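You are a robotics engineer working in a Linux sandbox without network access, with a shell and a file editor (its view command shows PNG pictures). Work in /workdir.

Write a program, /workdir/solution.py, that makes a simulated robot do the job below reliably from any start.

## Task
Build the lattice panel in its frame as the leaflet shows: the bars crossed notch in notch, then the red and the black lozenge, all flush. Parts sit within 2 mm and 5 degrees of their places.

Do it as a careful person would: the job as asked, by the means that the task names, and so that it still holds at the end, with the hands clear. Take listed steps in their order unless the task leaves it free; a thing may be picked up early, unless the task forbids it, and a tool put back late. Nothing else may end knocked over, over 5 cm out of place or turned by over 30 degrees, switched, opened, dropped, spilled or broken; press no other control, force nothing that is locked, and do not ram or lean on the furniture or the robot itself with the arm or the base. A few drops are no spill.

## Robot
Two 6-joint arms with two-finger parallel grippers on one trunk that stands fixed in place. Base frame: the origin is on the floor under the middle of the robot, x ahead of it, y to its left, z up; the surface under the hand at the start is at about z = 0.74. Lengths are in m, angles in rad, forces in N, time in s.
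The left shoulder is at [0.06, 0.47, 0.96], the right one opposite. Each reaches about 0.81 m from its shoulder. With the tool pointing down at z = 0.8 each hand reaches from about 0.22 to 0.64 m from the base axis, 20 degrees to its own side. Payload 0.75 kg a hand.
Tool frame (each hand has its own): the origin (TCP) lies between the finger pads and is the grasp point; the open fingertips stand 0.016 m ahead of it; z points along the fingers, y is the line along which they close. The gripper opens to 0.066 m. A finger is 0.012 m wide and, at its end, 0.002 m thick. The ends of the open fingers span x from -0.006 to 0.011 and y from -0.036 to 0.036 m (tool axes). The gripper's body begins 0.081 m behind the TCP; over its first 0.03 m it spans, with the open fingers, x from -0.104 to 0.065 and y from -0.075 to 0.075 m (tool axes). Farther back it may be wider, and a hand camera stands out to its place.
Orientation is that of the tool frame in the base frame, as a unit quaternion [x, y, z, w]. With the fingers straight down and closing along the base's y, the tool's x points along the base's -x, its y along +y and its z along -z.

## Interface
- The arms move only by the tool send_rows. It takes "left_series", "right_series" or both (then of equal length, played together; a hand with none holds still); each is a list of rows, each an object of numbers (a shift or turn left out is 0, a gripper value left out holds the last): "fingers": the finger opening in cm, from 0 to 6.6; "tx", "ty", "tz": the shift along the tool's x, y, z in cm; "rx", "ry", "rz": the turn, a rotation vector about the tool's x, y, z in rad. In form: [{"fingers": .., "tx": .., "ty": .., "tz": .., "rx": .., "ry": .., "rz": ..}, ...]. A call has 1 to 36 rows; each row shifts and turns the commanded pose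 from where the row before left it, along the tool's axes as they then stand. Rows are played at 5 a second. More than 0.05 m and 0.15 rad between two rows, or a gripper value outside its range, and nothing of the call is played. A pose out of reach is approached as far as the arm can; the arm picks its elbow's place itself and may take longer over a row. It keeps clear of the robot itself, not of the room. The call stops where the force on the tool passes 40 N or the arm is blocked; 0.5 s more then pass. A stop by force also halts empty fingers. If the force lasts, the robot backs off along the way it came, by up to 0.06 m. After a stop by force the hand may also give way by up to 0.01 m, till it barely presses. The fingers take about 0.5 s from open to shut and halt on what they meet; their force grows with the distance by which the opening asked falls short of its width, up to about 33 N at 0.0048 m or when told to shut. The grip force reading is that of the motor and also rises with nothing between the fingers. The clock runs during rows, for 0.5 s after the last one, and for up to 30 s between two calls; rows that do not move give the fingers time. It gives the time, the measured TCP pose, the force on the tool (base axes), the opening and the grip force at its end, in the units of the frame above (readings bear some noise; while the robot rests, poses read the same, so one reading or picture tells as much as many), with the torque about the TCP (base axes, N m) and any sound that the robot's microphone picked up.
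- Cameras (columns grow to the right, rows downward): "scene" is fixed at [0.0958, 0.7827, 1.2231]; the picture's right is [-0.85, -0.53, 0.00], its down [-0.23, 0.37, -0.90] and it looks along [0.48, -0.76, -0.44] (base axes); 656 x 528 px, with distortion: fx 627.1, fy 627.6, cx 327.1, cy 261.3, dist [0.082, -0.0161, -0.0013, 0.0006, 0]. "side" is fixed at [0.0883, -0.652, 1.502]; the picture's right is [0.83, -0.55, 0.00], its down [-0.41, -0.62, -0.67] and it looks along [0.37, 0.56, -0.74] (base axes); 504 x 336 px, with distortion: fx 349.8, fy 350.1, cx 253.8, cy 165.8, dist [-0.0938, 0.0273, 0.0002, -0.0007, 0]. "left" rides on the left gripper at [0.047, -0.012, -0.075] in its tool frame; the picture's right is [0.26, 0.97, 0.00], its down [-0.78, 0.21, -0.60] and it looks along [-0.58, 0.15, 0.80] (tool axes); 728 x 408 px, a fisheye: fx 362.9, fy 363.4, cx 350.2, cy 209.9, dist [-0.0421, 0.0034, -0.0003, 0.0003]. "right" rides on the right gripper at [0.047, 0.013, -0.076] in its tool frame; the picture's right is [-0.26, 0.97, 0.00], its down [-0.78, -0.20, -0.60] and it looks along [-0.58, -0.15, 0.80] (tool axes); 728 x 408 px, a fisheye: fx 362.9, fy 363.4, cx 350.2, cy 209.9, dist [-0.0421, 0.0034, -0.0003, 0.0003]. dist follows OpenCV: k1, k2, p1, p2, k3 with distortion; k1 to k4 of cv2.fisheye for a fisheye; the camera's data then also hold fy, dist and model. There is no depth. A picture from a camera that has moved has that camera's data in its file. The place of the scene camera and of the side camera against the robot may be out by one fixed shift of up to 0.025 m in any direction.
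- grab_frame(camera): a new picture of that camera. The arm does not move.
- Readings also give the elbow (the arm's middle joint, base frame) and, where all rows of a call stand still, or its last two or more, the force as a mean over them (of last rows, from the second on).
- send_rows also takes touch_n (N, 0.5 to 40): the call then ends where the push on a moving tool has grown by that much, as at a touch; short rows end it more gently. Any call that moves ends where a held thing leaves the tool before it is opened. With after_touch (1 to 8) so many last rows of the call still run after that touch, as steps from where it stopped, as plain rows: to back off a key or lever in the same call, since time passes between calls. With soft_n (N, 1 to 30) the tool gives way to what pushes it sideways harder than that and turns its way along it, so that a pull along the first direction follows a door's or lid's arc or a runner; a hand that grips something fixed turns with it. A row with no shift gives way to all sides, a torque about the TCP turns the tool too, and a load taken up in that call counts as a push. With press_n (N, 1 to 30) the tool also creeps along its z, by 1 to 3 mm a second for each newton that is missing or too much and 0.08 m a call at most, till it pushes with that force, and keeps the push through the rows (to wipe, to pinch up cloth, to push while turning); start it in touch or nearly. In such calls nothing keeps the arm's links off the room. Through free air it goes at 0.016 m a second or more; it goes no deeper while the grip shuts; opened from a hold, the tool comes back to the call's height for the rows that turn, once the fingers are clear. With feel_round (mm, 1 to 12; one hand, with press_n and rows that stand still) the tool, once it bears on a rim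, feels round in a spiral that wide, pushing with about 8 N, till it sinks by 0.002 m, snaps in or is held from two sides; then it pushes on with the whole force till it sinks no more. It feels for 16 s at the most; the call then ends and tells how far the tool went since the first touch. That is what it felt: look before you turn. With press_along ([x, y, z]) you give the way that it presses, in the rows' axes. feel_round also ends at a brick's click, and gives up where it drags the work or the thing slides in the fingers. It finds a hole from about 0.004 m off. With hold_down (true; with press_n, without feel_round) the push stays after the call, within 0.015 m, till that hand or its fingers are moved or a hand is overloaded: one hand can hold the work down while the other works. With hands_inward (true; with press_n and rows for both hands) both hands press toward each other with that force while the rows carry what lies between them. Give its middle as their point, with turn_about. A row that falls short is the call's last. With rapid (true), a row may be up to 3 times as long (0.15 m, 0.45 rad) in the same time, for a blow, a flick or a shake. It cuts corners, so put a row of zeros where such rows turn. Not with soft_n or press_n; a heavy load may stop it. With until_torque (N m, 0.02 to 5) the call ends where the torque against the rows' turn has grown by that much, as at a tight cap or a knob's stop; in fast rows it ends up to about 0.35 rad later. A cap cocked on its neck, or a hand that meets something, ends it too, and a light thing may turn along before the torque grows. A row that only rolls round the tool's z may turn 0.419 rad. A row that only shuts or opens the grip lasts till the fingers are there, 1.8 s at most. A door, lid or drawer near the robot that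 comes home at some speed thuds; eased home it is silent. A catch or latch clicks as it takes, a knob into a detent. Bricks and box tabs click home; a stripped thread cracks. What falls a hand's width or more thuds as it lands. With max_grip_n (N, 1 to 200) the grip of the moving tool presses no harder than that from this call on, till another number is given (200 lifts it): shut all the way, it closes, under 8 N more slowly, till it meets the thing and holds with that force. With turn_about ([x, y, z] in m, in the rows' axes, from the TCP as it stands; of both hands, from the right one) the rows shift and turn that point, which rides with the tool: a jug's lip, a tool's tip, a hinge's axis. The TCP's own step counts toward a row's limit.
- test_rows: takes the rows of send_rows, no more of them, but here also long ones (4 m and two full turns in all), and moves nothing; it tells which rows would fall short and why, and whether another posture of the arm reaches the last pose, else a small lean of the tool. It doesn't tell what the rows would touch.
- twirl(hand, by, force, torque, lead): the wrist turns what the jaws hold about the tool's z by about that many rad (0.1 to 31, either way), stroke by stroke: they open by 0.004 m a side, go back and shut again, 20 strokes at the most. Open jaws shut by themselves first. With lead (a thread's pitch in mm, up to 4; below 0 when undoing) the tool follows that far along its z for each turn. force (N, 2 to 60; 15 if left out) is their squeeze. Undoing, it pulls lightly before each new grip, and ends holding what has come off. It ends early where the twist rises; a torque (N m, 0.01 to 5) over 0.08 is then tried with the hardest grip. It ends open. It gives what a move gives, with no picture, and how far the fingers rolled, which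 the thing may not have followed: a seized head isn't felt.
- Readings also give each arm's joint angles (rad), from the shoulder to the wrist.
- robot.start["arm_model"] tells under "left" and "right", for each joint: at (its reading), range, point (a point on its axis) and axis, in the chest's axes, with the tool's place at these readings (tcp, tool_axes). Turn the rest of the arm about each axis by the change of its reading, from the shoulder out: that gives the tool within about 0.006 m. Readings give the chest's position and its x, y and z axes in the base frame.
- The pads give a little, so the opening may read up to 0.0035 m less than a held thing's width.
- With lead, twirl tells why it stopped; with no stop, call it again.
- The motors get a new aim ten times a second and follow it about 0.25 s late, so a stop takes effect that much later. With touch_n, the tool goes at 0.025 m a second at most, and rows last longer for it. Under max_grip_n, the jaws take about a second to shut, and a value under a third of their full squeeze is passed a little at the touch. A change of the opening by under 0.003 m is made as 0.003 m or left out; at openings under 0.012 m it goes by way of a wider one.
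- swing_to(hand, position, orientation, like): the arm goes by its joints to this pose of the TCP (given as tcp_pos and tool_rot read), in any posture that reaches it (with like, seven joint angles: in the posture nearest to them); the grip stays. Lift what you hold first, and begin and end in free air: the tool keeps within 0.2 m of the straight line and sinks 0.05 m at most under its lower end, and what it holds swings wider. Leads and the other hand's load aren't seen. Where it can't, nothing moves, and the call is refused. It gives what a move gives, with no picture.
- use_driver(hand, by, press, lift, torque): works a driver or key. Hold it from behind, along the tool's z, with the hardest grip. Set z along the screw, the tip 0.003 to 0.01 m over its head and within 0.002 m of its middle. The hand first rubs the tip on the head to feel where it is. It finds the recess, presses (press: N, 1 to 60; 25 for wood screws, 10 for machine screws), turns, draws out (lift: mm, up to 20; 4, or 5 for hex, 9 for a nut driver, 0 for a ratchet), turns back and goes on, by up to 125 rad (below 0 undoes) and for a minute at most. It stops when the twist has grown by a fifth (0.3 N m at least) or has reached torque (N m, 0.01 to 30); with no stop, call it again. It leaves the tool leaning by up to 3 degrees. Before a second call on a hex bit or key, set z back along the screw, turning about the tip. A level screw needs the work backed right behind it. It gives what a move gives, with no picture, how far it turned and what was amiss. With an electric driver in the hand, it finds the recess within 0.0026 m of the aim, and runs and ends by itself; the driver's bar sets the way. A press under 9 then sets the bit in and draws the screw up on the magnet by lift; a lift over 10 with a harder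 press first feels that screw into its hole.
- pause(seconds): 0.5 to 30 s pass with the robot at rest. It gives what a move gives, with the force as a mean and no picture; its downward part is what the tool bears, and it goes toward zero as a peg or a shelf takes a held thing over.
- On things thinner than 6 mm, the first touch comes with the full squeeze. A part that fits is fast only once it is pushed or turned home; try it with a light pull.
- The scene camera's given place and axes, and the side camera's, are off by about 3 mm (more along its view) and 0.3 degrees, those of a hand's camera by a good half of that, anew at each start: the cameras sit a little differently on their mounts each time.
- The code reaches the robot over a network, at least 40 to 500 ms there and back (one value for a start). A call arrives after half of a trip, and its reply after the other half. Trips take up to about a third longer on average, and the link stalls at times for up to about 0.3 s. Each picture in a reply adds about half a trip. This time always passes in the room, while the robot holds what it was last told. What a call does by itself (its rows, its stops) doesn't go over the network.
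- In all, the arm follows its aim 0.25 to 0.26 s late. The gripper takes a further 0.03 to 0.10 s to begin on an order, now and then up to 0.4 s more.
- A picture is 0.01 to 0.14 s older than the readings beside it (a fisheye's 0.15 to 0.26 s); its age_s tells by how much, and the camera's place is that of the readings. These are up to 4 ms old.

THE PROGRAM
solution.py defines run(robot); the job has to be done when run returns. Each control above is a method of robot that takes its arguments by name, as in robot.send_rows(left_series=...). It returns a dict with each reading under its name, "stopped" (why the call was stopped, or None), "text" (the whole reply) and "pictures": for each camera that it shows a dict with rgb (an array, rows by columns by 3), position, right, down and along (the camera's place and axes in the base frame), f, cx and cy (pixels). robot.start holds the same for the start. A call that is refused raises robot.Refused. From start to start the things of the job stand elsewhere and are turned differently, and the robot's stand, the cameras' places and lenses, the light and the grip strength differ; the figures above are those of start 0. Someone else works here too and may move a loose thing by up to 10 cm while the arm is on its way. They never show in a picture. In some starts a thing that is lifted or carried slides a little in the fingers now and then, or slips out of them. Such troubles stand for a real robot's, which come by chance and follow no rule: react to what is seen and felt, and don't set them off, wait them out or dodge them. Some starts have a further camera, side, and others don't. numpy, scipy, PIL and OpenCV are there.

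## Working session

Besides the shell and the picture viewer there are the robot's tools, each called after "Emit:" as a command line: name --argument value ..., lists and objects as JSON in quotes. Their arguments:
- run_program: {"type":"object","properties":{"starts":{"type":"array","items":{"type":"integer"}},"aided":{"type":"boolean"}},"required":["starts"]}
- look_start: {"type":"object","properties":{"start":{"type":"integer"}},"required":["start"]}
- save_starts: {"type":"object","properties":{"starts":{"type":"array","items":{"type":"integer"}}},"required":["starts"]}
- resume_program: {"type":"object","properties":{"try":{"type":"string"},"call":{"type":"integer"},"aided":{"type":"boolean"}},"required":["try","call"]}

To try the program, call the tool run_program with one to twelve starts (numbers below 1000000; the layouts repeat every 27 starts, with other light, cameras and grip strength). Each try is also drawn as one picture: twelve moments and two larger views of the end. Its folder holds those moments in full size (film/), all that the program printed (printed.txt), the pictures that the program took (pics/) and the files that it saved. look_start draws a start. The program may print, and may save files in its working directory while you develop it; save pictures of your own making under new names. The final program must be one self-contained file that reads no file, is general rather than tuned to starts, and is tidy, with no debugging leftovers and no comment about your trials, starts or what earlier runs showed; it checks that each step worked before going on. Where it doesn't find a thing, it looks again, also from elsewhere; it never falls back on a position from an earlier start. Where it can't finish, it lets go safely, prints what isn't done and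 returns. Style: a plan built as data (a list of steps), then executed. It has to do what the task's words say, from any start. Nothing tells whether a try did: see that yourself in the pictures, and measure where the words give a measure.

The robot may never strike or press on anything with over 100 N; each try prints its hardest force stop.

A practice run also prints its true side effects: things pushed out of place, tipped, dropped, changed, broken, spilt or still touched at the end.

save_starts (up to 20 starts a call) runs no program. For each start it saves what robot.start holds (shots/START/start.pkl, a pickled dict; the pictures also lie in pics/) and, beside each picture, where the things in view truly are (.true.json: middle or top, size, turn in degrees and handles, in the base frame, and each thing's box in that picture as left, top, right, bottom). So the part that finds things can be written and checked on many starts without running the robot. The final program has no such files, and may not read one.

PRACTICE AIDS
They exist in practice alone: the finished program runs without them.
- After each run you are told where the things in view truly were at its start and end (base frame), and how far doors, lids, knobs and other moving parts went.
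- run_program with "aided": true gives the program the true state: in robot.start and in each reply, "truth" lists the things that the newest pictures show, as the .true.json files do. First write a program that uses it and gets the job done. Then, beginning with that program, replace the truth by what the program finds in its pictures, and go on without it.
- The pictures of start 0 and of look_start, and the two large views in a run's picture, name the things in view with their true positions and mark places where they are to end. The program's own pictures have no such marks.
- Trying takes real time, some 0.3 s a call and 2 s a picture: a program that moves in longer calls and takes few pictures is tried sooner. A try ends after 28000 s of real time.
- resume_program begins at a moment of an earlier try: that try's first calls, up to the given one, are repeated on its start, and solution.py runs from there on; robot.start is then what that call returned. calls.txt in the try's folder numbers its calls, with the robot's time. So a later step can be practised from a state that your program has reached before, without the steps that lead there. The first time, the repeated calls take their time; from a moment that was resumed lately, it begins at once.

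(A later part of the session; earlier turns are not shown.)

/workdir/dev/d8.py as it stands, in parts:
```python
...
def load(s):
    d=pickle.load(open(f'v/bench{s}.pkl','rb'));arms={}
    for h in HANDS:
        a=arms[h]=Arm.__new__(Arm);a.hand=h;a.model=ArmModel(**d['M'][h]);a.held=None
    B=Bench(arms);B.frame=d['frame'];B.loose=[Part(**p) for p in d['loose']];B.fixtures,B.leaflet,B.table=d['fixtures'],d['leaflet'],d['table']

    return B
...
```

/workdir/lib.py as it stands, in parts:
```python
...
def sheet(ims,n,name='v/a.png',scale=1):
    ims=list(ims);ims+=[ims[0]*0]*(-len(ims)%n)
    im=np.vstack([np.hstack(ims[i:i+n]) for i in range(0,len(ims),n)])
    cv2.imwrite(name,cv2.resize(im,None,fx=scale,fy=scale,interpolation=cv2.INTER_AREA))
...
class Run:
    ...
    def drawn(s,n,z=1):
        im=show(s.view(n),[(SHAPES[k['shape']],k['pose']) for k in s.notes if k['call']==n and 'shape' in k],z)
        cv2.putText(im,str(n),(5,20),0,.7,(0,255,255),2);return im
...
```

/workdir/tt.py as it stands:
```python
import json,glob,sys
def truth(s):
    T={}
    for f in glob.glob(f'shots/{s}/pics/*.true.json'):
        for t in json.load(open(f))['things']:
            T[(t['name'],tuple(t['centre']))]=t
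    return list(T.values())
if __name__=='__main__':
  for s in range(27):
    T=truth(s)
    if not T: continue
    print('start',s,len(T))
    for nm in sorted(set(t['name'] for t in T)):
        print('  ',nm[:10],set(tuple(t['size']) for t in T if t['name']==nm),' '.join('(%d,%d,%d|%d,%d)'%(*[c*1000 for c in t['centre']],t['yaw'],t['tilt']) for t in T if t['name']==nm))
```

```bash
cd /workdir && cat src/z_main.py
```

```text
# ---------------------------------------------------------------- the steps

def look_over(bench):
    """Photographs the table, calibrates both arms on the frame and takes stock."""
    views = []
    for hand in ("right", "left"):
        bench.arms[hand].jump(resting_pose(hand))
    for arm in bench.arms.values():
        own = bench.take_views(arm, TABLE_VIEWS)
        arm.model.cast = colour_cast(own)
        views += [view.calibrate(arm.model) for view in own]
        views += bench.take_views(arm, FRAME_VIEWS, find_frame(views)[1][:2, 3])
    models, bench.frame, sightings = calibrate(views, {hand: arm.model for hand, arm in bench.arms.items()})
    for hand, arm in bench.arms.items():
        if sum(view.hand == hand for view, *_ in sightings) < 2:
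            raise Trouble(f"the {hand} camera does not make out the frame")
    for hand, arm in bench.arms.items():
        arm.model = models[hand]
    note("cal", models={h: vars(models[h]) for h in HANDS}, frame=bench.frame, n=len(sightings))  # dbg
    bench.home = bench.frame
    bench.take_stock(views)


def look_again(bench):
    """Finds the frame and the loose parts anew, from other places than the last time."""
    bench.surveys += 1
    origin = 0.035 * turn(Z * 2.4 * bench.surveys)[:2, 0]
    views = [view for arm in bench.arms.values() for view in bench.take_views(arm, TABLE_VIEWS, origin)]
    rough = find_frame(views)[1]
    rough = level(*rough[:3, 3], yaw_of(bench.frame) + wrap(yaw_of(rough) - yaw_of(bench.frame), np.pi / 2))
    moved = gap(rough, bench.frame)
    if norm(moved[:2]) > 6 * MM or abs(moved[5]) > 3 * DEG:
        bench.frame = rough
    if norm(moved[:2]) > 20 * MM:
        bench.home = nudged(bench.home, moved)
    for arm in bench.arms.values():
        views += bench.take_views(arm, FRAME_VIEWS[1:3], bench.frame[:2, 3])
        sight_frame(bench, views[-2], arm.held and arm.held.moved(views[-2].tool))
    bench.take_stock(views)


def get_hold(bench, choose):
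    """Gets a part into a hand, held by its faces, by the way that choose() names; gives that arm."""
    for _ in range(6):
        take = choose()
        if take is None or not np.isfinite(take.cost):
            raise Trouble("no such part is in sight and within reach")
        if take.grip is None:
            slide_clear(bench, take.arm, take.part)
        elif pick(bench, take):
            return hand_over(bench, take.arm) if take.arm.held.flat else take.arm
    raise Trouble("the part cannot be taken")


def move_frame(bench, shift):
    """Stands aside what is in the way, then shifts the frame."""
    for part in in_the_way(bench, shift):
        arm = get_hold(bench, lambda: best_take(bench, part, 0 if part.flat else part.roll, lambda hand: 0))
        spots, costs = free_spots(bench, arm.held, [swept_block(bench, shift)])
        set_down(bench, arm, spots, costs + 3 * norm(spots[:, :2, 3] - bench.frame[:2, 3] - shift[:2]))
    drag_frame(bench, shift)


def bring_within_reach(bench, slots):
    shift = best_shift(bench, slots)
    if shift.any():
        move_frame(bench, shift)


def fill(bench, slot):
    """Fetches a part for the slot and fits it, standing it down for a new grip or the other hand where that helps."""
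    if slot not in bench.filled and not np.isfinite([seat_costs(bench, arm, slot, grips(slot)[0]).min() for arm in bench.arms.values()]).any():
        bring_within_reach(bench, [slot] + [other for other in SLOTS if other is not slot and other not in bench.filled])
    for _ in range(4):
        if slot in bench.filled:
            return
        relay = Relay(bench, slot)
        arm = get_hold(bench, lambda: min((best_take(bench, part, slot.roll, relay.finish) for part in bench.loose if part.kind == slot.kind),
                                          key=lambda take: take.cost, default=None))
        grip = inverse(arm.held.place)[None]
        by_spot = (relay.onward + spot_costs(bench, arm, relay.spots, grip)[..., 0]).min(initial=np.inf)
        if held_seat_costs(bench, arm, slot).min() < by_spot + 1 and insert(bench, arm, slot):
            see_home(bench, arm, slot)
        else:
            relay = Relay(bench, slot)
            set_down(bench, arm, relay.spots, relay.onward + 1.5 * norm(relay.spots[:, :2, 3] - arm.tool[:2, 3]))
    if slot not in bench.filled:
        raise Trouble("the part does not go in")


def put_frame_back(bench):
    shift = 0 * X if bench.home is None else gap(bench.home, bench.frame)[:3] * (1, 1, 0)
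    if norm(shift) > 25 * MM:
        shares = [share for share in np.arange(0.9, 0.1, -0.1) if can_shift(bench, share * shift)]
        if shares:
            move_frame(bench, shift * shares[0])


def withdraw(bench):
    for arm in bench.arms.values():
        bench.travel(arm, resting_pose(arm.hand), None if arm.held else OPEN, alone=False)


def lift_hands(bench):
    """Opens a hand that has no proper hold, and lifts both clear."""
    for arm in bench.arms.values():
        if not holds(arm):
            arm.held = None
            arm.set_fingers(min(OPEN, max(arm.opening + 8 * MM, RELEASE)))
    for arm in bench.arms.values():
        if arm.tool[2, 3] < 0.85:
            arm.glide(raised(arm.tool, 45 * MM))
        arm.jump(bench.cleared(arm, raised(arm.tool, 10 * MM)))


def empty_hands(bench):
    for arm in bench.arms.values():
        if holds(arm):
            spots, costs = free_spots(bench, arm.held)
            set_down(bench, arm, spots, costs + 3 * norm(spots[:, :2, 3] - arm.tool[:2, 3]))


@dataclass
class Step:
    text: str
    action: object
    arguments: tuple = ()


def slot_name(slot):
    name = ("lower bar", "", "upper bar")[slot.roll] if slot.kind == "bar" else NAMES[slot.kind]
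    return f"{name} {[other for other in SLOTS if (other.kind, other.roll) == (slot.kind, slot.roll)].index(slot) + 1}"


PLAN = [Step("look over the table", look_over),
        Step("bring the frame within reach", bring_within_reach, (SLOTS,)),
        *[Step(f"fit {slot_name(slot)}", fill, (slot,)) for slot in SLOTS],
        Step("put the frame back", put_frame_back),
        Step("take the hands away", withdraw)]
GIVING_UP = [Step("lift the hands", lift_hands), Step("put down what they hold", empty_hands), *PLAN[-2:]]


def attempt(robot, bench, step, tries=5):
    """Does a step. After any trouble it looks again, puts down what it holds and has another go."""
    for count in range(tries):
        try:
            if count:
                lift_hands(bench)
            if count and bench.home is not None:
                look_again(bench)
                empty_hands(bench)
            note("step", text=step.text)  # dbg
            step.action(bench, *step.arguments)
            return True
        except (Trouble, robot.Refused) as trouble:
            print(f"{step.text}: {trouble}")
            note("trouble", text=str(trouble))  # dbg
    return False


def run(robot):
    bench = Bench({hand: Arm(robot, hand) for hand in HANDS})
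    for index, step in enumerate(PLAN):
        if not attempt(robot, bench, step):
            print("Not done: " + ", ".join(left.text for left in PLAN[index:-1]))
            for last in GIVING_UP:
                attempt(robot, bench, last, 1)
            return
    print("The panel is built.")
```

```bash
cd /workdir && cat lib.py | head -120; cat dev/h1.py; cat dev/l1.py; cat dev/wrap.py; ls runs | tail -30
```

```text
import glob,pickle,time,json,sys,os
for _f in sorted(glob.glob('/workdir/src/[a-y]_*.py')): exec(compile(open(_f).read(),_f,'exec'))
from tt import truth
np.set_printoptions(precision=2,suppress=True,linewidth=170)
def oldviews(path): return [View(l['h'],l['pic'],l['r']) for l in pickle.load(open(path,'rb')) if 'pic' in l]
def big(v,z=2): return cv2.resize(v.rgb[...,::-1],None,fx=z,fy=z,interpolation=cv2.INTER_CUBIC)
def dots(im,uv,col,z=2,r=8):
    for u in uv:
        if abs(u).max()<2000: cv2.circle(im,(int((u[0]+.5)*z*8-4),int((u[1]+.5)*z*8-4)),r,col,-1,cv2.LINE_AA,3)
    return im
def show(v,items,z=2,im=None,scen=()):
    im=big(v,z) if im is None else im
    for sh,pl in items:
        P,t,o,rim,seen=visible_edges(v,sh,pl,[s for s in list(items)+list(scen) if s[1] is not pl])
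        if len(P)==0: continue
        f,n,good=find_edges(v,sh.cue,P,t,o,rim,2);uv=v.pixels(P);ok=good&(abs(((f-uv)*n).sum(1))<1.2)
        dots(im,uv[ok&rim],(0,255,0),z);dots(im,uv[ok&~rim],(255,255,0),z);dots(im,uv[~ok&rim],(0,0,255),z);dots(im,uv[~ok&~rim],(255,0,255),z,5)
    return im
def sheet(ims,n,name='v/a.png',scale=1):
    ims=list(ims);ims+=[ims[0]*0]*(-len(ims)%n)
    im=np.vstack([np.hstack(ims[i:i+n]) for i in range(0,len(ims),n)])
    cv2.imwrite(name,cv2.resize(im,None,fx=scale,fy=scale,interpolation=cv2.INTER_AREA))
def note(*a,**k): pass
class Run:
    def __init__(s,pat,base=None):
        s.dir=sorted(glob.glob(f'/workdir/runs/{pat}'))[-1];d=pickle.load(open(s.dir+'/log.pkl','rb'));s.__dict__.update(d)
        if base: b=Run(base);s.given,s.models=b.given,b.models
        else:
            s.given={h:inverse(read_pose(s.start,h))@camera_pose(s.pics[h]) for h in HANDS}
            c=[n for n in s.notes if n['tag']=='cal'];s.models={h:ArmModel(**c[-1]['models'][h]) if c else ArmModel(h,s.given[h]) for h in HANDS}
        s.shots=[i+1 for i,c in enumerate(s.calls) if c['name']=='grab_frame']
        s.files=sorted([f for f in glob.glob(s.dir+'/pics/*.png') if '/000_' not in f],key=lambda f:int(os.path.basename(f).split('_')[0]))
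        if base: s.files=s.files[-len(s.shots):]
    def picture(s,n):
        c=s.calls[n-1];h=c['args']['camera'];return dict(c['pics'][h],rgb=cv2.imread(s.files[s.shots.index(n)])[...,::-1].copy())
    def view(s,n):
        h=s.calls[n-1]['args']['camera'];w=[c['out'][h+'_grip_width'] for c in s.calls[:n] if h+'_grip_width' in c.get('out',{})]
        return View(h,s.picture(n),w[-1],s.given[h]).calibrate(s.models[h])
    def drawn(s,n,z=1):
        im=show(s.view(n),[(SHAPES[k['shape']],k['pose']) for k in s.notes if k['call']==n and 'shape' in k],z)
        cv2.putText(im,str(n),(5,20),0,.7,(0,255,255),2);return im
def surveyed(s):
    "views, models, frame of a recorded survey"
    if os.path.exists(f'/workdir/runs/007_start{s}') and not glob.glob(f'/workdir/runs/0[1-9][2-9]_start{s}'):
        L=[l for l in pickle.load(open(f'/workdir/runs/007_start{s}/log.pkl','rb')) if 'pic' in l]
        M,F=pickle.load(open(f'/workdir/v/cal{s}.pkl','rb'))
        V=[View(l['h'],l['pic'],.066,inverse(read_pose(l['r'],l['h']))@camera_pose(l['pic'])) for l in L]
        return [v.calibrate(M[v.hand]) for v in V],M,F
    for d in sorted(glob.glob(f'/workdir/runs/*_start{s}'))[::-1]:
        if os.path.exists(d+'/log.pkl') and any(n['tag']=='cal' for n in pickle.load(open(d+'/log.pkl','rb'))['notes']): break
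    R=Run(os.path.basename(d));c=[n for n in R.notes if n['tag']=='cal'][0]
    return [R.view(n) for n in R.shots if n<=c['call']],R.models,c['frame']
from lib import *
# compact per-run summary: insertions (heights), slot checks, presses, holds, troubles
for d in sorted(glob.glob('runs/'+sys.argv[1])):
    if not os.path.exists(d+'/log.pkl'): continue
    R=Run(os.path.basename(d));out=[]
    for n in R.notes:
        t=n['tag']
        if t=='step' and n['text'].startswith('fit'): out.append('\n  %d:'%n['call'])
        if t=='pick': out.append('P%s%.0f/%.0f'%(n['hand'][0],carry(n['grip'],TIP)[0]/MM,np.arccos(-n['grip'][2,2].clip(-1,1))/DEG))
        if t=='loose': out.append('%.0f'%(n['support']*100)+('' if n['roll'][0]==n['roll'][1] else 'R!'))
        if t=='held':
            s=n['step'];out.append('h%.0f'%(n['support']*100)+('(%.0f,%.0f|%.0f)'%(s[0]/MM,s[2]/MM,s[4]/DEG) if max(abs(s[0]/MM),abs(s[2]/MM),abs(s[4]/DEG))>2.4 else ''))
        if t=='insert': out.append('I%d'%n['slot'])
        if t=='height': out.append('%.0f'%(n['at'][2]/MM))
        if t=='slot': out.append('[%.0f %.1f %.1f]'%(max(n['support'])*100,*n['ends']/MM))
        if t=='pressed': out.append('PRESS%.1f'%n['height'])
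        if t=='set_down': out.append('D%s'%('rail' if n['spot'][2,3]>.76 else ''))
        if t in('slide','drag','offered'): out.append(t.upper())
        if t=='trouble': out.append('!!%d %s!!'%(n['call'],n['text']))
    L=' '.join(out).split('\n')
    import re
    if '-a' not in sys.argv: L=L[:1]+[l for l in L[1:] if '!' in l or 'PRESS' in l or l.count(' I')>1 or l.count(' P')>2 or 'SLIDE' in l or any(max(map(abs,map(int,m)))>4 for m in re.findall(r'\((-?\d+),(-?\d+)\|(-?\d+)\)',l))]
    print(d[5:],'\n'.join(l[:int(os.environ.get('W',420))] for l in L))
from lib import *
# timeline of notes: l1.py RUN [from to]
R=Run(sys.argv[1]);a,b=(int(sys.argv[2]),int(sys.argv[3])) if len(sys.argv)>3 else (0,1e9)
np.set_printoptions(precision=1,suppress=True,linewidth=200)
def mm(v): return np.r_[v[:3]/MM,v[3:]/DEG] if len(v)==6 else v/MM
def pl(m): return '(%d %d %d|%d)'%(*m[:3,3]/MM,yaw_of(m)/DEG)
def lean(g): return np.arctan2(g[0,2],-g[2,2])/DEG
for n in R.notes:
    if not a<=n['call']<=b: continue
    t=n['tag'];o=R.calls[n['call']-1].get('out',{}) if n['call'] else {}
    if t=='follow':
        if '-f' in sys.argv: s='%s n=%d miss %s w=%.1f F=%s'%(n['hand'],n['n'],mm(gap(n['tool'],n['target'])),o[n['hand']+'_grip_width']/MM,np.array(o[n['hand']+'_wrist_force']))+pl(n['tool'])
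        else: continue
    elif t=='stock': s=' '.join(p['kind'][:3]+str(p['roll'])+pl(p['place']) for p in n['loose'])
    elif t=='cal': s='%d %s'%(n['n'],pl(n['frame']))
    elif t=='shift': s='%s %.1f %.1f'%(n['shift']/MM,n['cost'],n['unshifted'])
    elif t in('step','trouble'): s='== '+n['text']
    elif t=='pick': s='%s %s %s tip %s lean %d cost %.1f open %.0f'%(n['hand'],n['kind'],pl(n['place']),carry(n['grip'],TIP)/MM,lean(n['grip']),n['cost'],n['opening']/MM)
    elif t=='loose': s='sup %.2f score %.2f %s %s'%(n['support'],n['score'],mm(n['step']),n['roll'])
    elif t in('reach','left'): s=str(mm(n['miss']))
    elif t=='held': s='sup %.2f tries %s %s'%(n['support'],np.round(np.r_[n['tries']][[0,np.argmax(n['tries'])]]*100),mm(n['step']))
    elif t=='options': continue
    elif t in('frame','offered'): s='sup %.2f seen %.2f %s'%(n['support'],n.get('seen',0),mm(n['step']))
    elif t=='insert': s='%s slot %d cost %.1f lean %d'%(n['hand'],n['slot'],n['cost'],lean(inverse(n['held'])))
    elif t=='height': s=str(mm(n['at']))
    elif t=='slot': s='sup %s seen %.2f ends %s'%(np.round(np.array(n['support'])*100),n['seen'],n['ends']/MM)
    elif t=='set_down': s=n['hand']+pl(n['spot'])
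    elif t=='drag': s='%s %s %s'%(n['hand'],n['shift']/MM,carry(n['grip'],TIP)/MM)
    elif t=='dragged': s='%s %s'%(n['lag']/MM,mm(n['miss']))
    else: s=str({k:v for k,v in n.items() if k not in('tag','call','pose')})
    print(n['call'],'%ds'%o.get('clock',0),t,s)

NOTES=[];CALLS=[]
def note(tag,**k): NOTES.append(dict(tag=tag,call=len(CALLS),**k))
class Recorder:
    def __init__(s,robot): s.r=robot;s.start=robot.start;s.Refused=robot.Refused
    def __getattr__(s,name):
        def f(**k):
            try: out=getattr(s.r,name)(**k)
            except s.Refused as e:
                CALLS.append(dict(name=name,args=k,refused=str(e)));raise
            CALLS.append(dict(name=name,args=k,out={a:b for a,b in out.items() if a not in('pictures','truth')},pics={c:{a:b for a,b in p.items() if a!='rgb'} for c,p in (out.get('pictures') or {}).items()}))
            if len(CALLS)%100==0: dump(s)
            return out
        return f
def dump(s):
    import pickle
    pickle.dump(dict(start={a:b for a,b in s.start.items() if a!='pictures'},pics={c:{a:b for a,b in p.items() if a!='rgb'} for c,p in s.start['pictures'].items()},calls=CALLS,notes=NOTES),open('log.pkl','wb'))
_run=run
def run(robot):
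    import time,traceback;t=time.time();r=Recorder(robot)
    try: _run(r)
    except Exception: print(traceback.format_exc()[-900:])
    dump(r);print('real %.0f cpu %.0f calls %d'%(time.time()-t,time.process_time(),len(CALLS)))
013_start15
013_start16
013_start18
013_start6
014_start6
015_start6
016_start6
017_start6
018_start13
019_start0
019_start1
019_start13
019_start14
019_start15
019_start19
019_start20
019_start22
019_start26
019_start3
019_start6
019_start8
020_start1
020_start13
020_start15
020_start19
020_start20
020_start22
020_start3
020_start6
020_start8
```

```bash
cd /workdir && W=700 ./r dev/h1.py '020*'
```

```text
020_start1 Pl-1/0 80 h100 D h100 Pr-1/0 61 h97 D h100 DRAG 
  137: Pl12/15 88 h98 I3 !!145 the left arm did not get through: stopped in row 7 (left hand): the held thing left the tool; the commanded pose is now the measured one!! 
  223: Pl-17/0 90R! Pl-29/15 47R! Pl-20/0 91R! Pl-29/15 48R! Pl-20/0 91R! Pl-29/15 48R! !!235 the part cannot be taken!! 
  275: !!275 no such part is in sight and within reach!! 
  315: Pl-29/5 61 !!321 the left hand has no proper hold of the bar!! 
  361: Pl29/15 87 Pl29/15 88 h89 h94 OFFERED h86 Drail h93 Pl-12/15 85 h96 I5 h94 24 13 2 -2 [65 -0.2 -0.2] 
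020_start13 
  98: Pl-12/25 93 h94 I3 h84 22 12 -1 -2 -3 I3 h95(1,2|10) 23 12 11 -3 -3 I3 h96(1,2|7) D h99 Pl-12/25 90 h86 I3 h93 20 18 18 17 17 I3 h91 22 18 19 18 17 I3 h88 20 16 15 -3 -4 D h97(-2,0|-9) Pl-12/25 92 h100 I3 h82 21 19 19 19 19 I3 h83 24 19 15 12 11 9 I3 h79(-2,3|-10) 22 19 19 15 11 10 8 D h92(-1,2|-8) Pl-12/20 89 h100 I3 h84 20 13 12 11 10 I3 h18 D h96(-1,2|-10) !!270 the part does not go in!! 
  310: Pl12/20 92 h100 I3 h86 21 13 12 10 8 I3 h81(-1,2|-4) 22 11 -1 [66 -0.1 -0.0] 
  341: Pl17/0 93 h97 I4 h89 22 10 7 6 6 I4 h83 22 12 7 6 6 I4 h94(-1,1|-6) D h100 Pl-12/15 90 h96 I4 h96 22 11 4 -1 -4 I4 h86(-1,1|-6) 25 16 15 3 -2 I4 h85(-1,1|-6) 25 18 18 18 18 D h90 Pl-12/15 90 h97 I4 h91 23 18 18 18 18 I4 h97 24 18 18 18 18 I4 h95 23 17 17 17 17 D h96 Pl-12/15 91 h97 I4 h95 24 17 17 17 17 I4 h87 24 18 18 18 18 I4 h91 21 19 19 19 19 D h100 !!522 the part does not go in!! 
  562: Pl12/15 91 h94 I4 h90 25 15 14 13 12 I4 h91 23 13 12 12 11 I4 h89(-1,1|-7) 26 15 13 12 11 D h94 Pl-12/15 90 h96 I4 h88 23 13 0 [64 0.2 -0.1] 
  861: Pr-1/10 51 h100 I14 h97 26 20 20 20 20 I14 h100 26 20 20 20 20 I14 h100 25 20 20 19 14 5 1 -1 [75 -0.9 -2.4] 
020_start15 DRAG 
  126: Pl-12/10 91 h100(-1,-7|-15) I4 h84 26 12 2 1 -4 [64 -0.2 -0.3] 
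  409: Pr-1/10 74 h89 I17 h97 23 16 6 3 -3 [71 0.3 0.2] DRAG !!436 the hand missed the frame's rail!! DRAG !!482 the hand missed the frame's rail!! DRAG !!527 the hand missed the frame's rail!! DRAG !!572 the hand missed the frame's rail!! DRAG !!617 the hand missed the frame's rail!! DRAG !!626 the hand missed the frame's rail!! !!628 the right arm did not get through: None!!
020_start19 DRAG 
  237: Pr4/35 78 h54 I9 h56 26 17 15 6 6 6 I9 h82(1,-2|15) Drail h71 Pr-1/15 78 h100 I9 h92 24 11 -0 [74 -0.3 0.4] 
  396: Pr1/33 70 h57 I15 h62 24 17 15 9 10 9 I15 h28 24 13 9 9 9 I15 h24 24 13 9 9 8 D h12 Pr-1/5 61 h81 I15 h8 25 14 0 [76 -0.7 -1.0] 
  469: Pr-14/40 68 h4 D h20 Pr-1/25 69 !!489 the fingers came down on something by the black slat!! 
  549: Pr18/5 41R! !!551 a black slat is not where it was!! 
  592: Pr-18/5 47R! Pr4/5 72R! Pr18/10 61 h100 h95 OFFERED h59 I17 h21 24 16 1 -1 [70 0.6 0.3] DRAG
020_start20 Pl1/0 53 h100 D h86 DRAG 
  105: Pl12/0 89 h97(1,-11|15) I2 h94 22 12 7 6 6 I2 h0 D h81(-0,-1|6) Pl-12/0 90 h97 I2 h85 23 13 -1 [69 -0.4 -0.2] 
  244: Pr-1/25 68 h86 I7 h26 22 15 9 7 4 I7 h23 24 13 -5 [78 -0.5 0.3] 
  487: Pr-1/35 70 h16 I17 h22 20 13 -2 [0 -0.0 0.0] PRESS0.3 [79 0.3 0.1] DRAG
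020_start22 
  237: Pr-6/35 79 h100 D h84(-1,-4|10) Pl1/0 80 h87 I9 h97 24 10 -0 [81 0.2 -0.2] 
  512: 83 SLIDE Pr-18/10 65 h94 h87 OFFERED h84(0,-3|-3) I17 h3 22 11 -5 [74 0.1 0.1] DRAG
020_start3 Pr1/35 58 h24 D h63 Pl1/0 65 h92 D h95 DRAG 
  146: Pl-17/0 91 h99 I3 h93 23 17 10 10 10 8 I3 h93(-0,1|-3) 22 15 8 8 7 I3 h88 22 11 -3 [67 -0.0 0.1] 
  191: Pl12/10 92 h93 I4 h95 26 13 12 11 10 I4 h83 24 17 17 17 17 I4 h95 25 17 17 12 7 4 3 D h92(1,2|6) Pl-12/15 89 h97 I4 h86 22 19 19 19 19 I4 h88 23 13 11 11 10 I4 h95 22 13 10 9 9 D h91 Pl-12/15 91 h100 I4 h87 23 17 16 9 8 7 I4 h81 23 14 -2 [32 11.5 -4.1] PRESS18.5 [30 11.0 -4.0] PRESS18.4 [33 11.7 -3.9] !!338 the bar does not sit flush!! 
  378: Pl12/10 89 h80 I4 h89 29 27 27 27 27 I4 h84(1,2|5) 27 27 27 27 27 I4 h66 27 27 27 27 27 D h69 Pl-12/15 78 h21 I4 h18 D h18 Pl-12/15 74 Pl-12/15 81 h16 I4 h14 D h16 Pl-12/15 77 h18 I4 h16 D h17 !!470 the part does not go in!! 
  510: Pl12/15 65R! !!513 no such part is in sight and within reach!! 
  553: Pl12/15 67 h18 I4 h17 D h18 Pl-12/15 64 h19 I4 h19 D h21 Pl-12/15 65 h22 I4 h22 D h18 Pl-12/15 73 h21 I4 h22 D h19 !!618 the part does not go in!! 
  658: Pl12/15 60R! !!661 no such part is in sight and within reach!! DRAG
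020_start6 
  96: Pl-12/30 83 h100 I3 h87 25 15 -1 -2 -3 I3 h85(-1,1|-7) 22 18 18 18 17 I3 h86 24 15 15 -2 -3 D h100(-1,1|-6) Pr12/15 86 h100 I3 h94 25 16 15 14 -2 [73 -0.2 -0.2] 
  453: Pr1/17 61 !!458 the right hand has no proper hold of the black slat!! 
  499: 76 SLIDE 75 SLIDE 79 SLIDE 76 SLIDE 78 SLIDE !!529 no such part is in sight and within reach!! 
  570: !!570 no such part is in sight and within reach!! 
  610: !!610 no such part is in sight and within reach!! 
  650: !!650 no such part is in sight and within reach!!
020_start8 Pr-12/10 93 h100 D h100 DRAG 
  183: Pr-1/0 83 h89 Drail h90 Pl1/0 75 !!205 the left hand has no proper hold of the red slat!! 
  445: Pr-4/35 57 h51 I16 h48 25 13 -0 [0 -0.0 0.0] PRESS-0.4 [29 2.0 -0.2] PRESS0.2 [73 0.2 -0.9] 
```

```bash
cd /workdir && ./r dev/l1.py '020_start15' 425 520 | head -90
```

```text
425 824s height [-1.7 -0.5  2.7  1.5  1.2 -0.9]
427 828s height [-6.7 -0.4 -3.4  2.1  3.  -1.2]
431 0s frame sup 0.71 seen 0.44 [-4.8 -2.9  0.1 -0.   0.1  0.5]
431 0s slot sup [71. 66. 66.] seen 0.00 ends [0.3 0.2]
431 0s step == put the frame back
431 0s drag right [135.8  37.5  -0. ] [-122.  -29.  -10.]
433 0s frame sup 0.99 seen 0.35 [ 0.6  1.3 -0.1  0.   0.  -0. ]
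436 846s trouble == the hand missed the frame's rail
472 0s frame sup 0.99 seen 0.46 [-0.1 -2.2  0.  -0.  -0.   0.1]
477 0s frame sup 0.95 seen 0.46 [-1.3 -0.1  0.4 -0.  -0.  -0.1]
477 0s stock 
477 0s step == put the frame back
477 0s drag right [136.5  38.3  -0. ] [-122.  -29.  -10.]
479 0s frame sup 0.96 seen 0.34 [ 1.6  2.2 -0.3  0.1 -0.  -0.1]
482 921s trouble == the hand missed the frame's rail
517 0s frame sup 0.98 seen 0.46 [-0.  -2.3  0.3 -0.  -0.   0.2]
```

```bash
cd /workdir && ./r dev/l1.py '020_start15' 431 440 -f; ./r dev/l1.py '020_start15' 620 632 -f; cat > dev/t1.py <<'E'
from lib import *
R=Run('020_start15')
for k in (434,435,436): 
    o=R.calls[k-1]['out'];print(k,R.calls[k-1]['name'],o['right_grip_width'],o['right_grip_force'],o['right_joint angles'],o['stopped'])
n=[n for n in R.notes if n['tag']=='drag'][1]
print(n['frame'],n['grip'])
sheet([R.drawn(433)],1)
E
./r dev/t1.py; ls runs/020_start15 runs/020_start15/film
```

```text
431 0s frame sup 0.71 seen 0.44 [-4.8 -2.9  0.1 -0.   0.1  0.5]
431 0s slot sup [71. 66. 66.] seen 0.00 ends [0.3 0.2]
431 0s step == put the frame back
431 0s drag right [135.8  37.5  -0. ] [-122.  -29.  -10.]
432 839s follow right n=18 miss [ 1.1  0.1  2.1  0.1 -0.2 -0.1] w=65.7 F=[ 1.9  6.3 -1.6](230 27 831|-92)
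433 0s frame sup 0.99 seen 0.35 [ 0.6  1.3 -0.1  0.   0.  -0. ]
434 841s follow right n=4 miss [ 1.8  0.1 25.5  0.  -0.3 -0.1] w=31.9 F=[-0.4  1.5  1. ](232 28 813|-92)
435 844s follow right n=11 miss [-0.1  0.2 23.1 -0.1 -0.   0.4] w=31.9 F=[-0.4  1.   1.4](230 29 792|-91)
436 846s trouble == the hand missed the frame's rail
440 852s follow right n=9 miss [ 1.5 -0.3 22.2 -0.2 -0.2 -0.3] w=14.8 F=[ 0.1 -0.2 -1.8](230 21 887|-92)
621 1141s step == put down what they hold
621 1141s step == put the frame back
621 1141s drag right [135.2  35.6  -0. ] [-122.  -29.  -10.]
622 1143s follow right n=3 miss [-0.9 -0.5  0.6 -0.2  0.1  0.1] w=65.7 F=[-0.2  0.6  0.5](229 29 830|-92)
623 0s frame sup 0.98 seen 0.34 [ 0.1  0.1 -0.4 -0.  -0.  -0. ]
624 1144s follow right n=4 miss [-0.1  0.2 29.2 -0.  -0.1  0. ] w=31.9 F=[ 0.1 -0.1  1.3](230 30 816|-92)
625 1148s follow right n=12 miss [-0.1  1.  29.3  0.1  0.  -0.1] w=31.9 F=[0.5 0.  1.4](230 30 798|-92)
626 1150s trouble == the hand missed the frame's rail
626 1150s step == take the hands away
627 1151s follow left n=2 miss [ 0.1  0.3 -0.7  0.   0.1 -0.4] w=66.1 F=[2.5 0.1 0.7](250 420 1059|179)
628 1155s follow right n=15 miss [-0.8  1.6 30.  -0.4 -0.2  0.7] w=65.7 F=[-0.6  0.1 -2.2](249 -418 1089|-179)
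628 1155s trouble == the right arm did not get through: None
434 send_rows 0.0319 0.2 [1.23, 0.632, 0.0, 1.506, 0.051, 0.731, -0.344] None
435 send_rows 0.0319 0.2 [1.232, 0.67, 0.0, 1.515, 0.063, 0.688, -0.36] None
436 send_rows 0.0 22.5 [1.232, 0.642, 0.0, 1.511, 0.052, 0.738, -0.353] None
[[ 1.    0.04  0.    0.35]
 [-0.04  1.   -0.    0.05]
 [-0.    0.    1.    0.76]
 [ 0.    0.    0.    1.  ]] [[-0.   -1.    0.   -0.12]
 [-0.97  0.    0.26 -0.03]
 [-0.26  0.   -0.97  0.01]
 [ 0.    0.    0.    1.  ]]
runs/020_start15:
calls.txt
film
film.png
log.pkl
pics
printed.txt
solution.py

runs/020_start15/film:
00_0s.png
01_40s.png
02_104s.png
03_131s.png
04_186s.png
05_268s.png
06_376s.png
07_522s.png
08_722s.png
09_847s.png
10_993s.png
11_1155s.png
```

```bash
cd /workdir && cat > dev/t1.py <<'E'
from lib import *
R=Run('020_start15')
for k in (432,434,435,624): 
    c=R.calls[k-1];o=c['out'];print(k,[{a:round(b,2) for a,b in r.items()} for r in c['args']['right_series']][:5]);print(o['text'][:900])
E
./r dev/t1.py; grep -l "" /dev/null; cat > dev/t2.py <<'E'
from lib import *
import collections,re
C=collections.Counter()
for d in sorted(glob.glob('runs/0[12][0-9]_*')):
    if not os.path.exists(d+'/log.pkl'): continue
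    try: L=pickle.load(open(d+'/log.pkl','rb'))['calls']
    except Exception: continue
    for i,c in enumerate(L):
        t=c.get('out',{}).get('text','') or c.get('refused','')
        for l in t.split('\n'):
            if re.match(r'^(clock|left_|right_|chest)',l): continue
            C[re.sub(r'-?\d+\.?\d*','#',l)[:230]]+=1
for k,v in C.most_common(40): print(v,k)
E
./r dev/t2.py
```

```text
432 [{'tx': -0.76, 'ty': 0.22, 'tz': -1.44, 'rx': -0.03, 'ry': 0.02, 'rz': -0.03, 'fingers': 6.6}, {'tx': 0.04, 'ty': -0.3, 'tz': -0.1, 'rx': -0.01, 'ry': 0.02, 'rz': -0.1}, {'tx': 0.09, 'ty': -0.35, 'tz': -0.12, 'rx': -0.02, 'ry': 0.02, 'rz': -0.12}, {'tx': 0.13, 'ty': -0.34, 'tz': -0.12, 'rx': -0.02, 'ry': 0.02, 'rz': -0.12}, {'tx': 0.17, 'ty': -0.32, 'tz': -0.13, 'rx': -0.02, 'ry': 0.02, 'rz': -0.12}]
clock: 839.7
left_tcp_pos: [0.253, 0.4131, 1.0638]
left_tool_rot: [-0.002, 1.0, -0.022, 0.014]
left_wrist_force: [0.6, 0.1, -0.1]
left_torque: [0.0, -0.01, -0.04]
left_grip_width: 0.0661
left_grip_force: 0.0
left_joint angles: [0.251, -0.55, 0.0, 2.065, 0.035, 1.588, 0.257]
left_elbow: [-0.0431, 0.4959, 1.247]
right_tcp_pos: [0.2303, 0.0327, 0.8321]
right_tool_rot: [-0.689, 0.712, 0.076, 0.115]
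right_wrist_force: [1.9, 6.3, -1.6]
right_torque: [-0.11, 0.01, 0.03]
right_grip_width: 0.0657
right_grip_force: 0.1
right_joint angles: [1.232, 0.593, 0.0, 1.504, 0.045, 0.768, -0.333]
right_elbow: [0.132, -0.2652, 1.175]
right joints allow a turn about the tool's z of: [3.316, -2.618]
chest position: [-0.0, 0.0001, 0.9603]
chest axes: [[1.0, 0.0, 0.0], [0.0, 1.0, 0.0], [0.0, 0.0, 1.0]]
434 [{'tx': 1.03, 'ty': 0.19, 'tz': 2.8, 'rx': -0.01, 'ry': 0.03, 'rz': 0.0, 'fingers': 3.2}, {'tx': 0.4, 'ty': 0.13, 'tz': 1.38, 'rx': -0.0, 'ry': -0.0, 'rz': -0.0}, {'tx': 0.27, 'ty': 0.09, 'tz': 0.92, 'rx': -0.0, 'ry': -0.0, 'rz': -0.0}, {'tx': 0.09, 'ty': 0.03, 'tz': 0.32, 'rx': -0.0, 'ry': -0.0, 'rz': -0.0}, {}]
clock: 841.2
left_tcp_pos: [0.253, 0.4131, 1.0638]
left_tool_rot: [-0.002, 1.0, -0.022, 0.014]
left_wrist_force: [-0.4, 0.1, -0.3]
left_torque: [0.01, -0.03, 0.01]
left_grip_width: 0.0661
left_grip_force: 0.0
left_joint angles: [0.251, -0.55, 0.0, 2.065, 0.035, 1.588, 0.257]
left_elbow: [-0.0431, 0.4959, 1.247]
right_tcp_pos: [0.2312, 0.0341, 0.8135]
right_tool_rot: [-0.69, 0.711, 0.076, 0.115]
right_wrist_force: [-0.4, 1.5, 1.0]
right_torque: [-0.1, 0.01, 0.02]
right_grip_width: 0.0319
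right_grip_force: 0.2
right_joint angles: [1.23, 0.632, 0.0, 1.506, 0.051, 0.731, -0.344]
right_elbow: [0.135, -0.258, 1.1668]
right hand out of reach, approached as far as the arm can: row 2 (row 2: the arm would meet the robot's body; short by 0.01 m and 0.0 rad)
right joints allow a turn about the tool's z of: [3.316, -2.618]
chest position: [-0.0, 0.0001, 0.9603]
chest axes: [[1.0, 0.0, 0.0], [0.0, 1.
435 [{'tx': -0.55, 'ty': -0.04, 'tz': -1.82, 'rx': 0.0, 'ry': 0.0, 'rz': -0.0}, {'tx': 0.15, 'ty': 0.13, 'tz': 0.58, 'rx': -0.0, 'ry': -0.0, 'rz': -0.0}, {'tx': 0.16, 'ty': 0.06, 'tz': 0.56, 'rx': -0.0, 'ry': 0.0, 'rz': -0.0}, {'tx': 0.15, 'ty': 0.06, 'tz': 0.52, 'rx': -0.0, 'ry': 0.0, 'rz': -0.0}, {'tx': 0.14, 'ty': 0.05, 'tz': 0.48, 'rx': -0.0, 'ry': 0.0, 'rz': -0.0}]
clock: 844.3
left_tcp_pos: [0.253, 0.4131, 1.0638]
left_tool_rot: [-0.002, 1.0, -0.022, 0.014]
left_wrist_force: [0.0, -0.5, -0.2]
left_torque: [0.02, -0.01, 0.01]
left_grip_width: 0.0661
left_grip_force: 0.1
left_joint angles: [0.251, -0.55, 0.0, 2.065, 0.035, 1.588, 0.257]
left_elbow: [-0.0431, 0.4959, 1.247]
right_tcp_pos: [0.2289, 0.0342, 0.793]
right_tool_rot: [-0.693, 0.708, 0.078, 0.112]
right_wrist_force: [-0.4, 1.0, 1.4]
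right_torque: [-0.12, 0.06, 0.04]
right_grip_width: 0.0319
right_grip_force: 0.2
right_joint angles: [1.232, 0.67, 0.0, 1.515, 0.063, 0.688, -0.36]
right_elbow: [0.137, -0.2498, 1.158]
right joints allow a turn about the tool's z of: [3.316, -2.618]
chest position: [-0.0, 0.0001, 0.9603]
chest axes: [[1.0, 0.0, 0.0], [0.0, 1.0, 0.0], [0.0, 0.0, 1.0]]
624 [{'tx': 0.35, 'ty': 0.11, 'tz': 1.56, 'rx': -0.0, 'ry': 0.0, 'rz': -0.0, 'fingers': 3.2}, {'tx': 0.4, 'ty': 0.07, 'tz': 1.34, 'rx': -0.0, 'ry': -0.0, 'rz': -0.0}, {'tx': 0.27, 'ty': 0.05, 'tz': 0.89, 'rx': -0.0, 'ry': -0.0, 'rz': -0.0}, {'tx': 0.1, 'ty': 0.02, 'tz': 0.31, 'rx': -0.0, 'ry': -0.0, 'rz': -0.0}, {}]
clock: 1144.8
left_tcp_pos: [0.2558, 0.4145, 1.074]
left_tool_rot: [0.003, 1.0, -0.021, 0.012]
left_wrist_force: [-1.7, 0.1, -2.3]
left_torque: [-0.02, -0.11, 0.01]
left_grip_width: 0.0661
left_grip_force: 0.1
left_joint angles: [0.243, -0.538, 0.0, 2.023, 0.035, 1.623, 0.239]
left_elbow: [-0.0392, 0.4949, 1.248]
right_tcp_pos: [0.2295, 0.0351, 0.8167]
right_tool_rot: [-0.69, 0.711, 0.076, 0.113]
right_wrist_force: [0.1, -0.1, 1.3]
right_torque: [-0.09, -0.03, -0.04]
right_grip_width: 0.0319
right_grip_force: 0.0
right_joint angles: [1.234, 0.63, 0.0, 1.497, 0.051, 0.745, -0.34]
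right_elbow: [0.1341, -0.2581, 1.1669]
right hand out of reach, approached as far as the arm can: row 2 (row 2: the arm would meet the robot's body; short by 0.014 m and 0.0 rad)
right joints allow a turn about the tool's z of: [3.316, -2.618]
chest position: [-0.0, 0.0001, 0.9603]
chest axes: [[1.0, 0.0, 0.0], [
4496 left joints allow a turn about the tool's z of: [#, #]
3433 right joints allow a turn about the tool's z of: [#, #]
2626 taken
185 stops so far: #, the hardest at # N
6 right hand out of reach, approached as far as the arm can: row # (row #: the arm would meet the robot's body; short by # m and # rad)
4 stopped in row # (left hand): the held thing left the tool; the commanded pose is now the measured one
2 row # steps farther than a row can; nothing moved
1 stopped in row # (right hand): the force on the tool passed its limit at # N (the readings are from after the stop); the commanded pose is now the measured one
```

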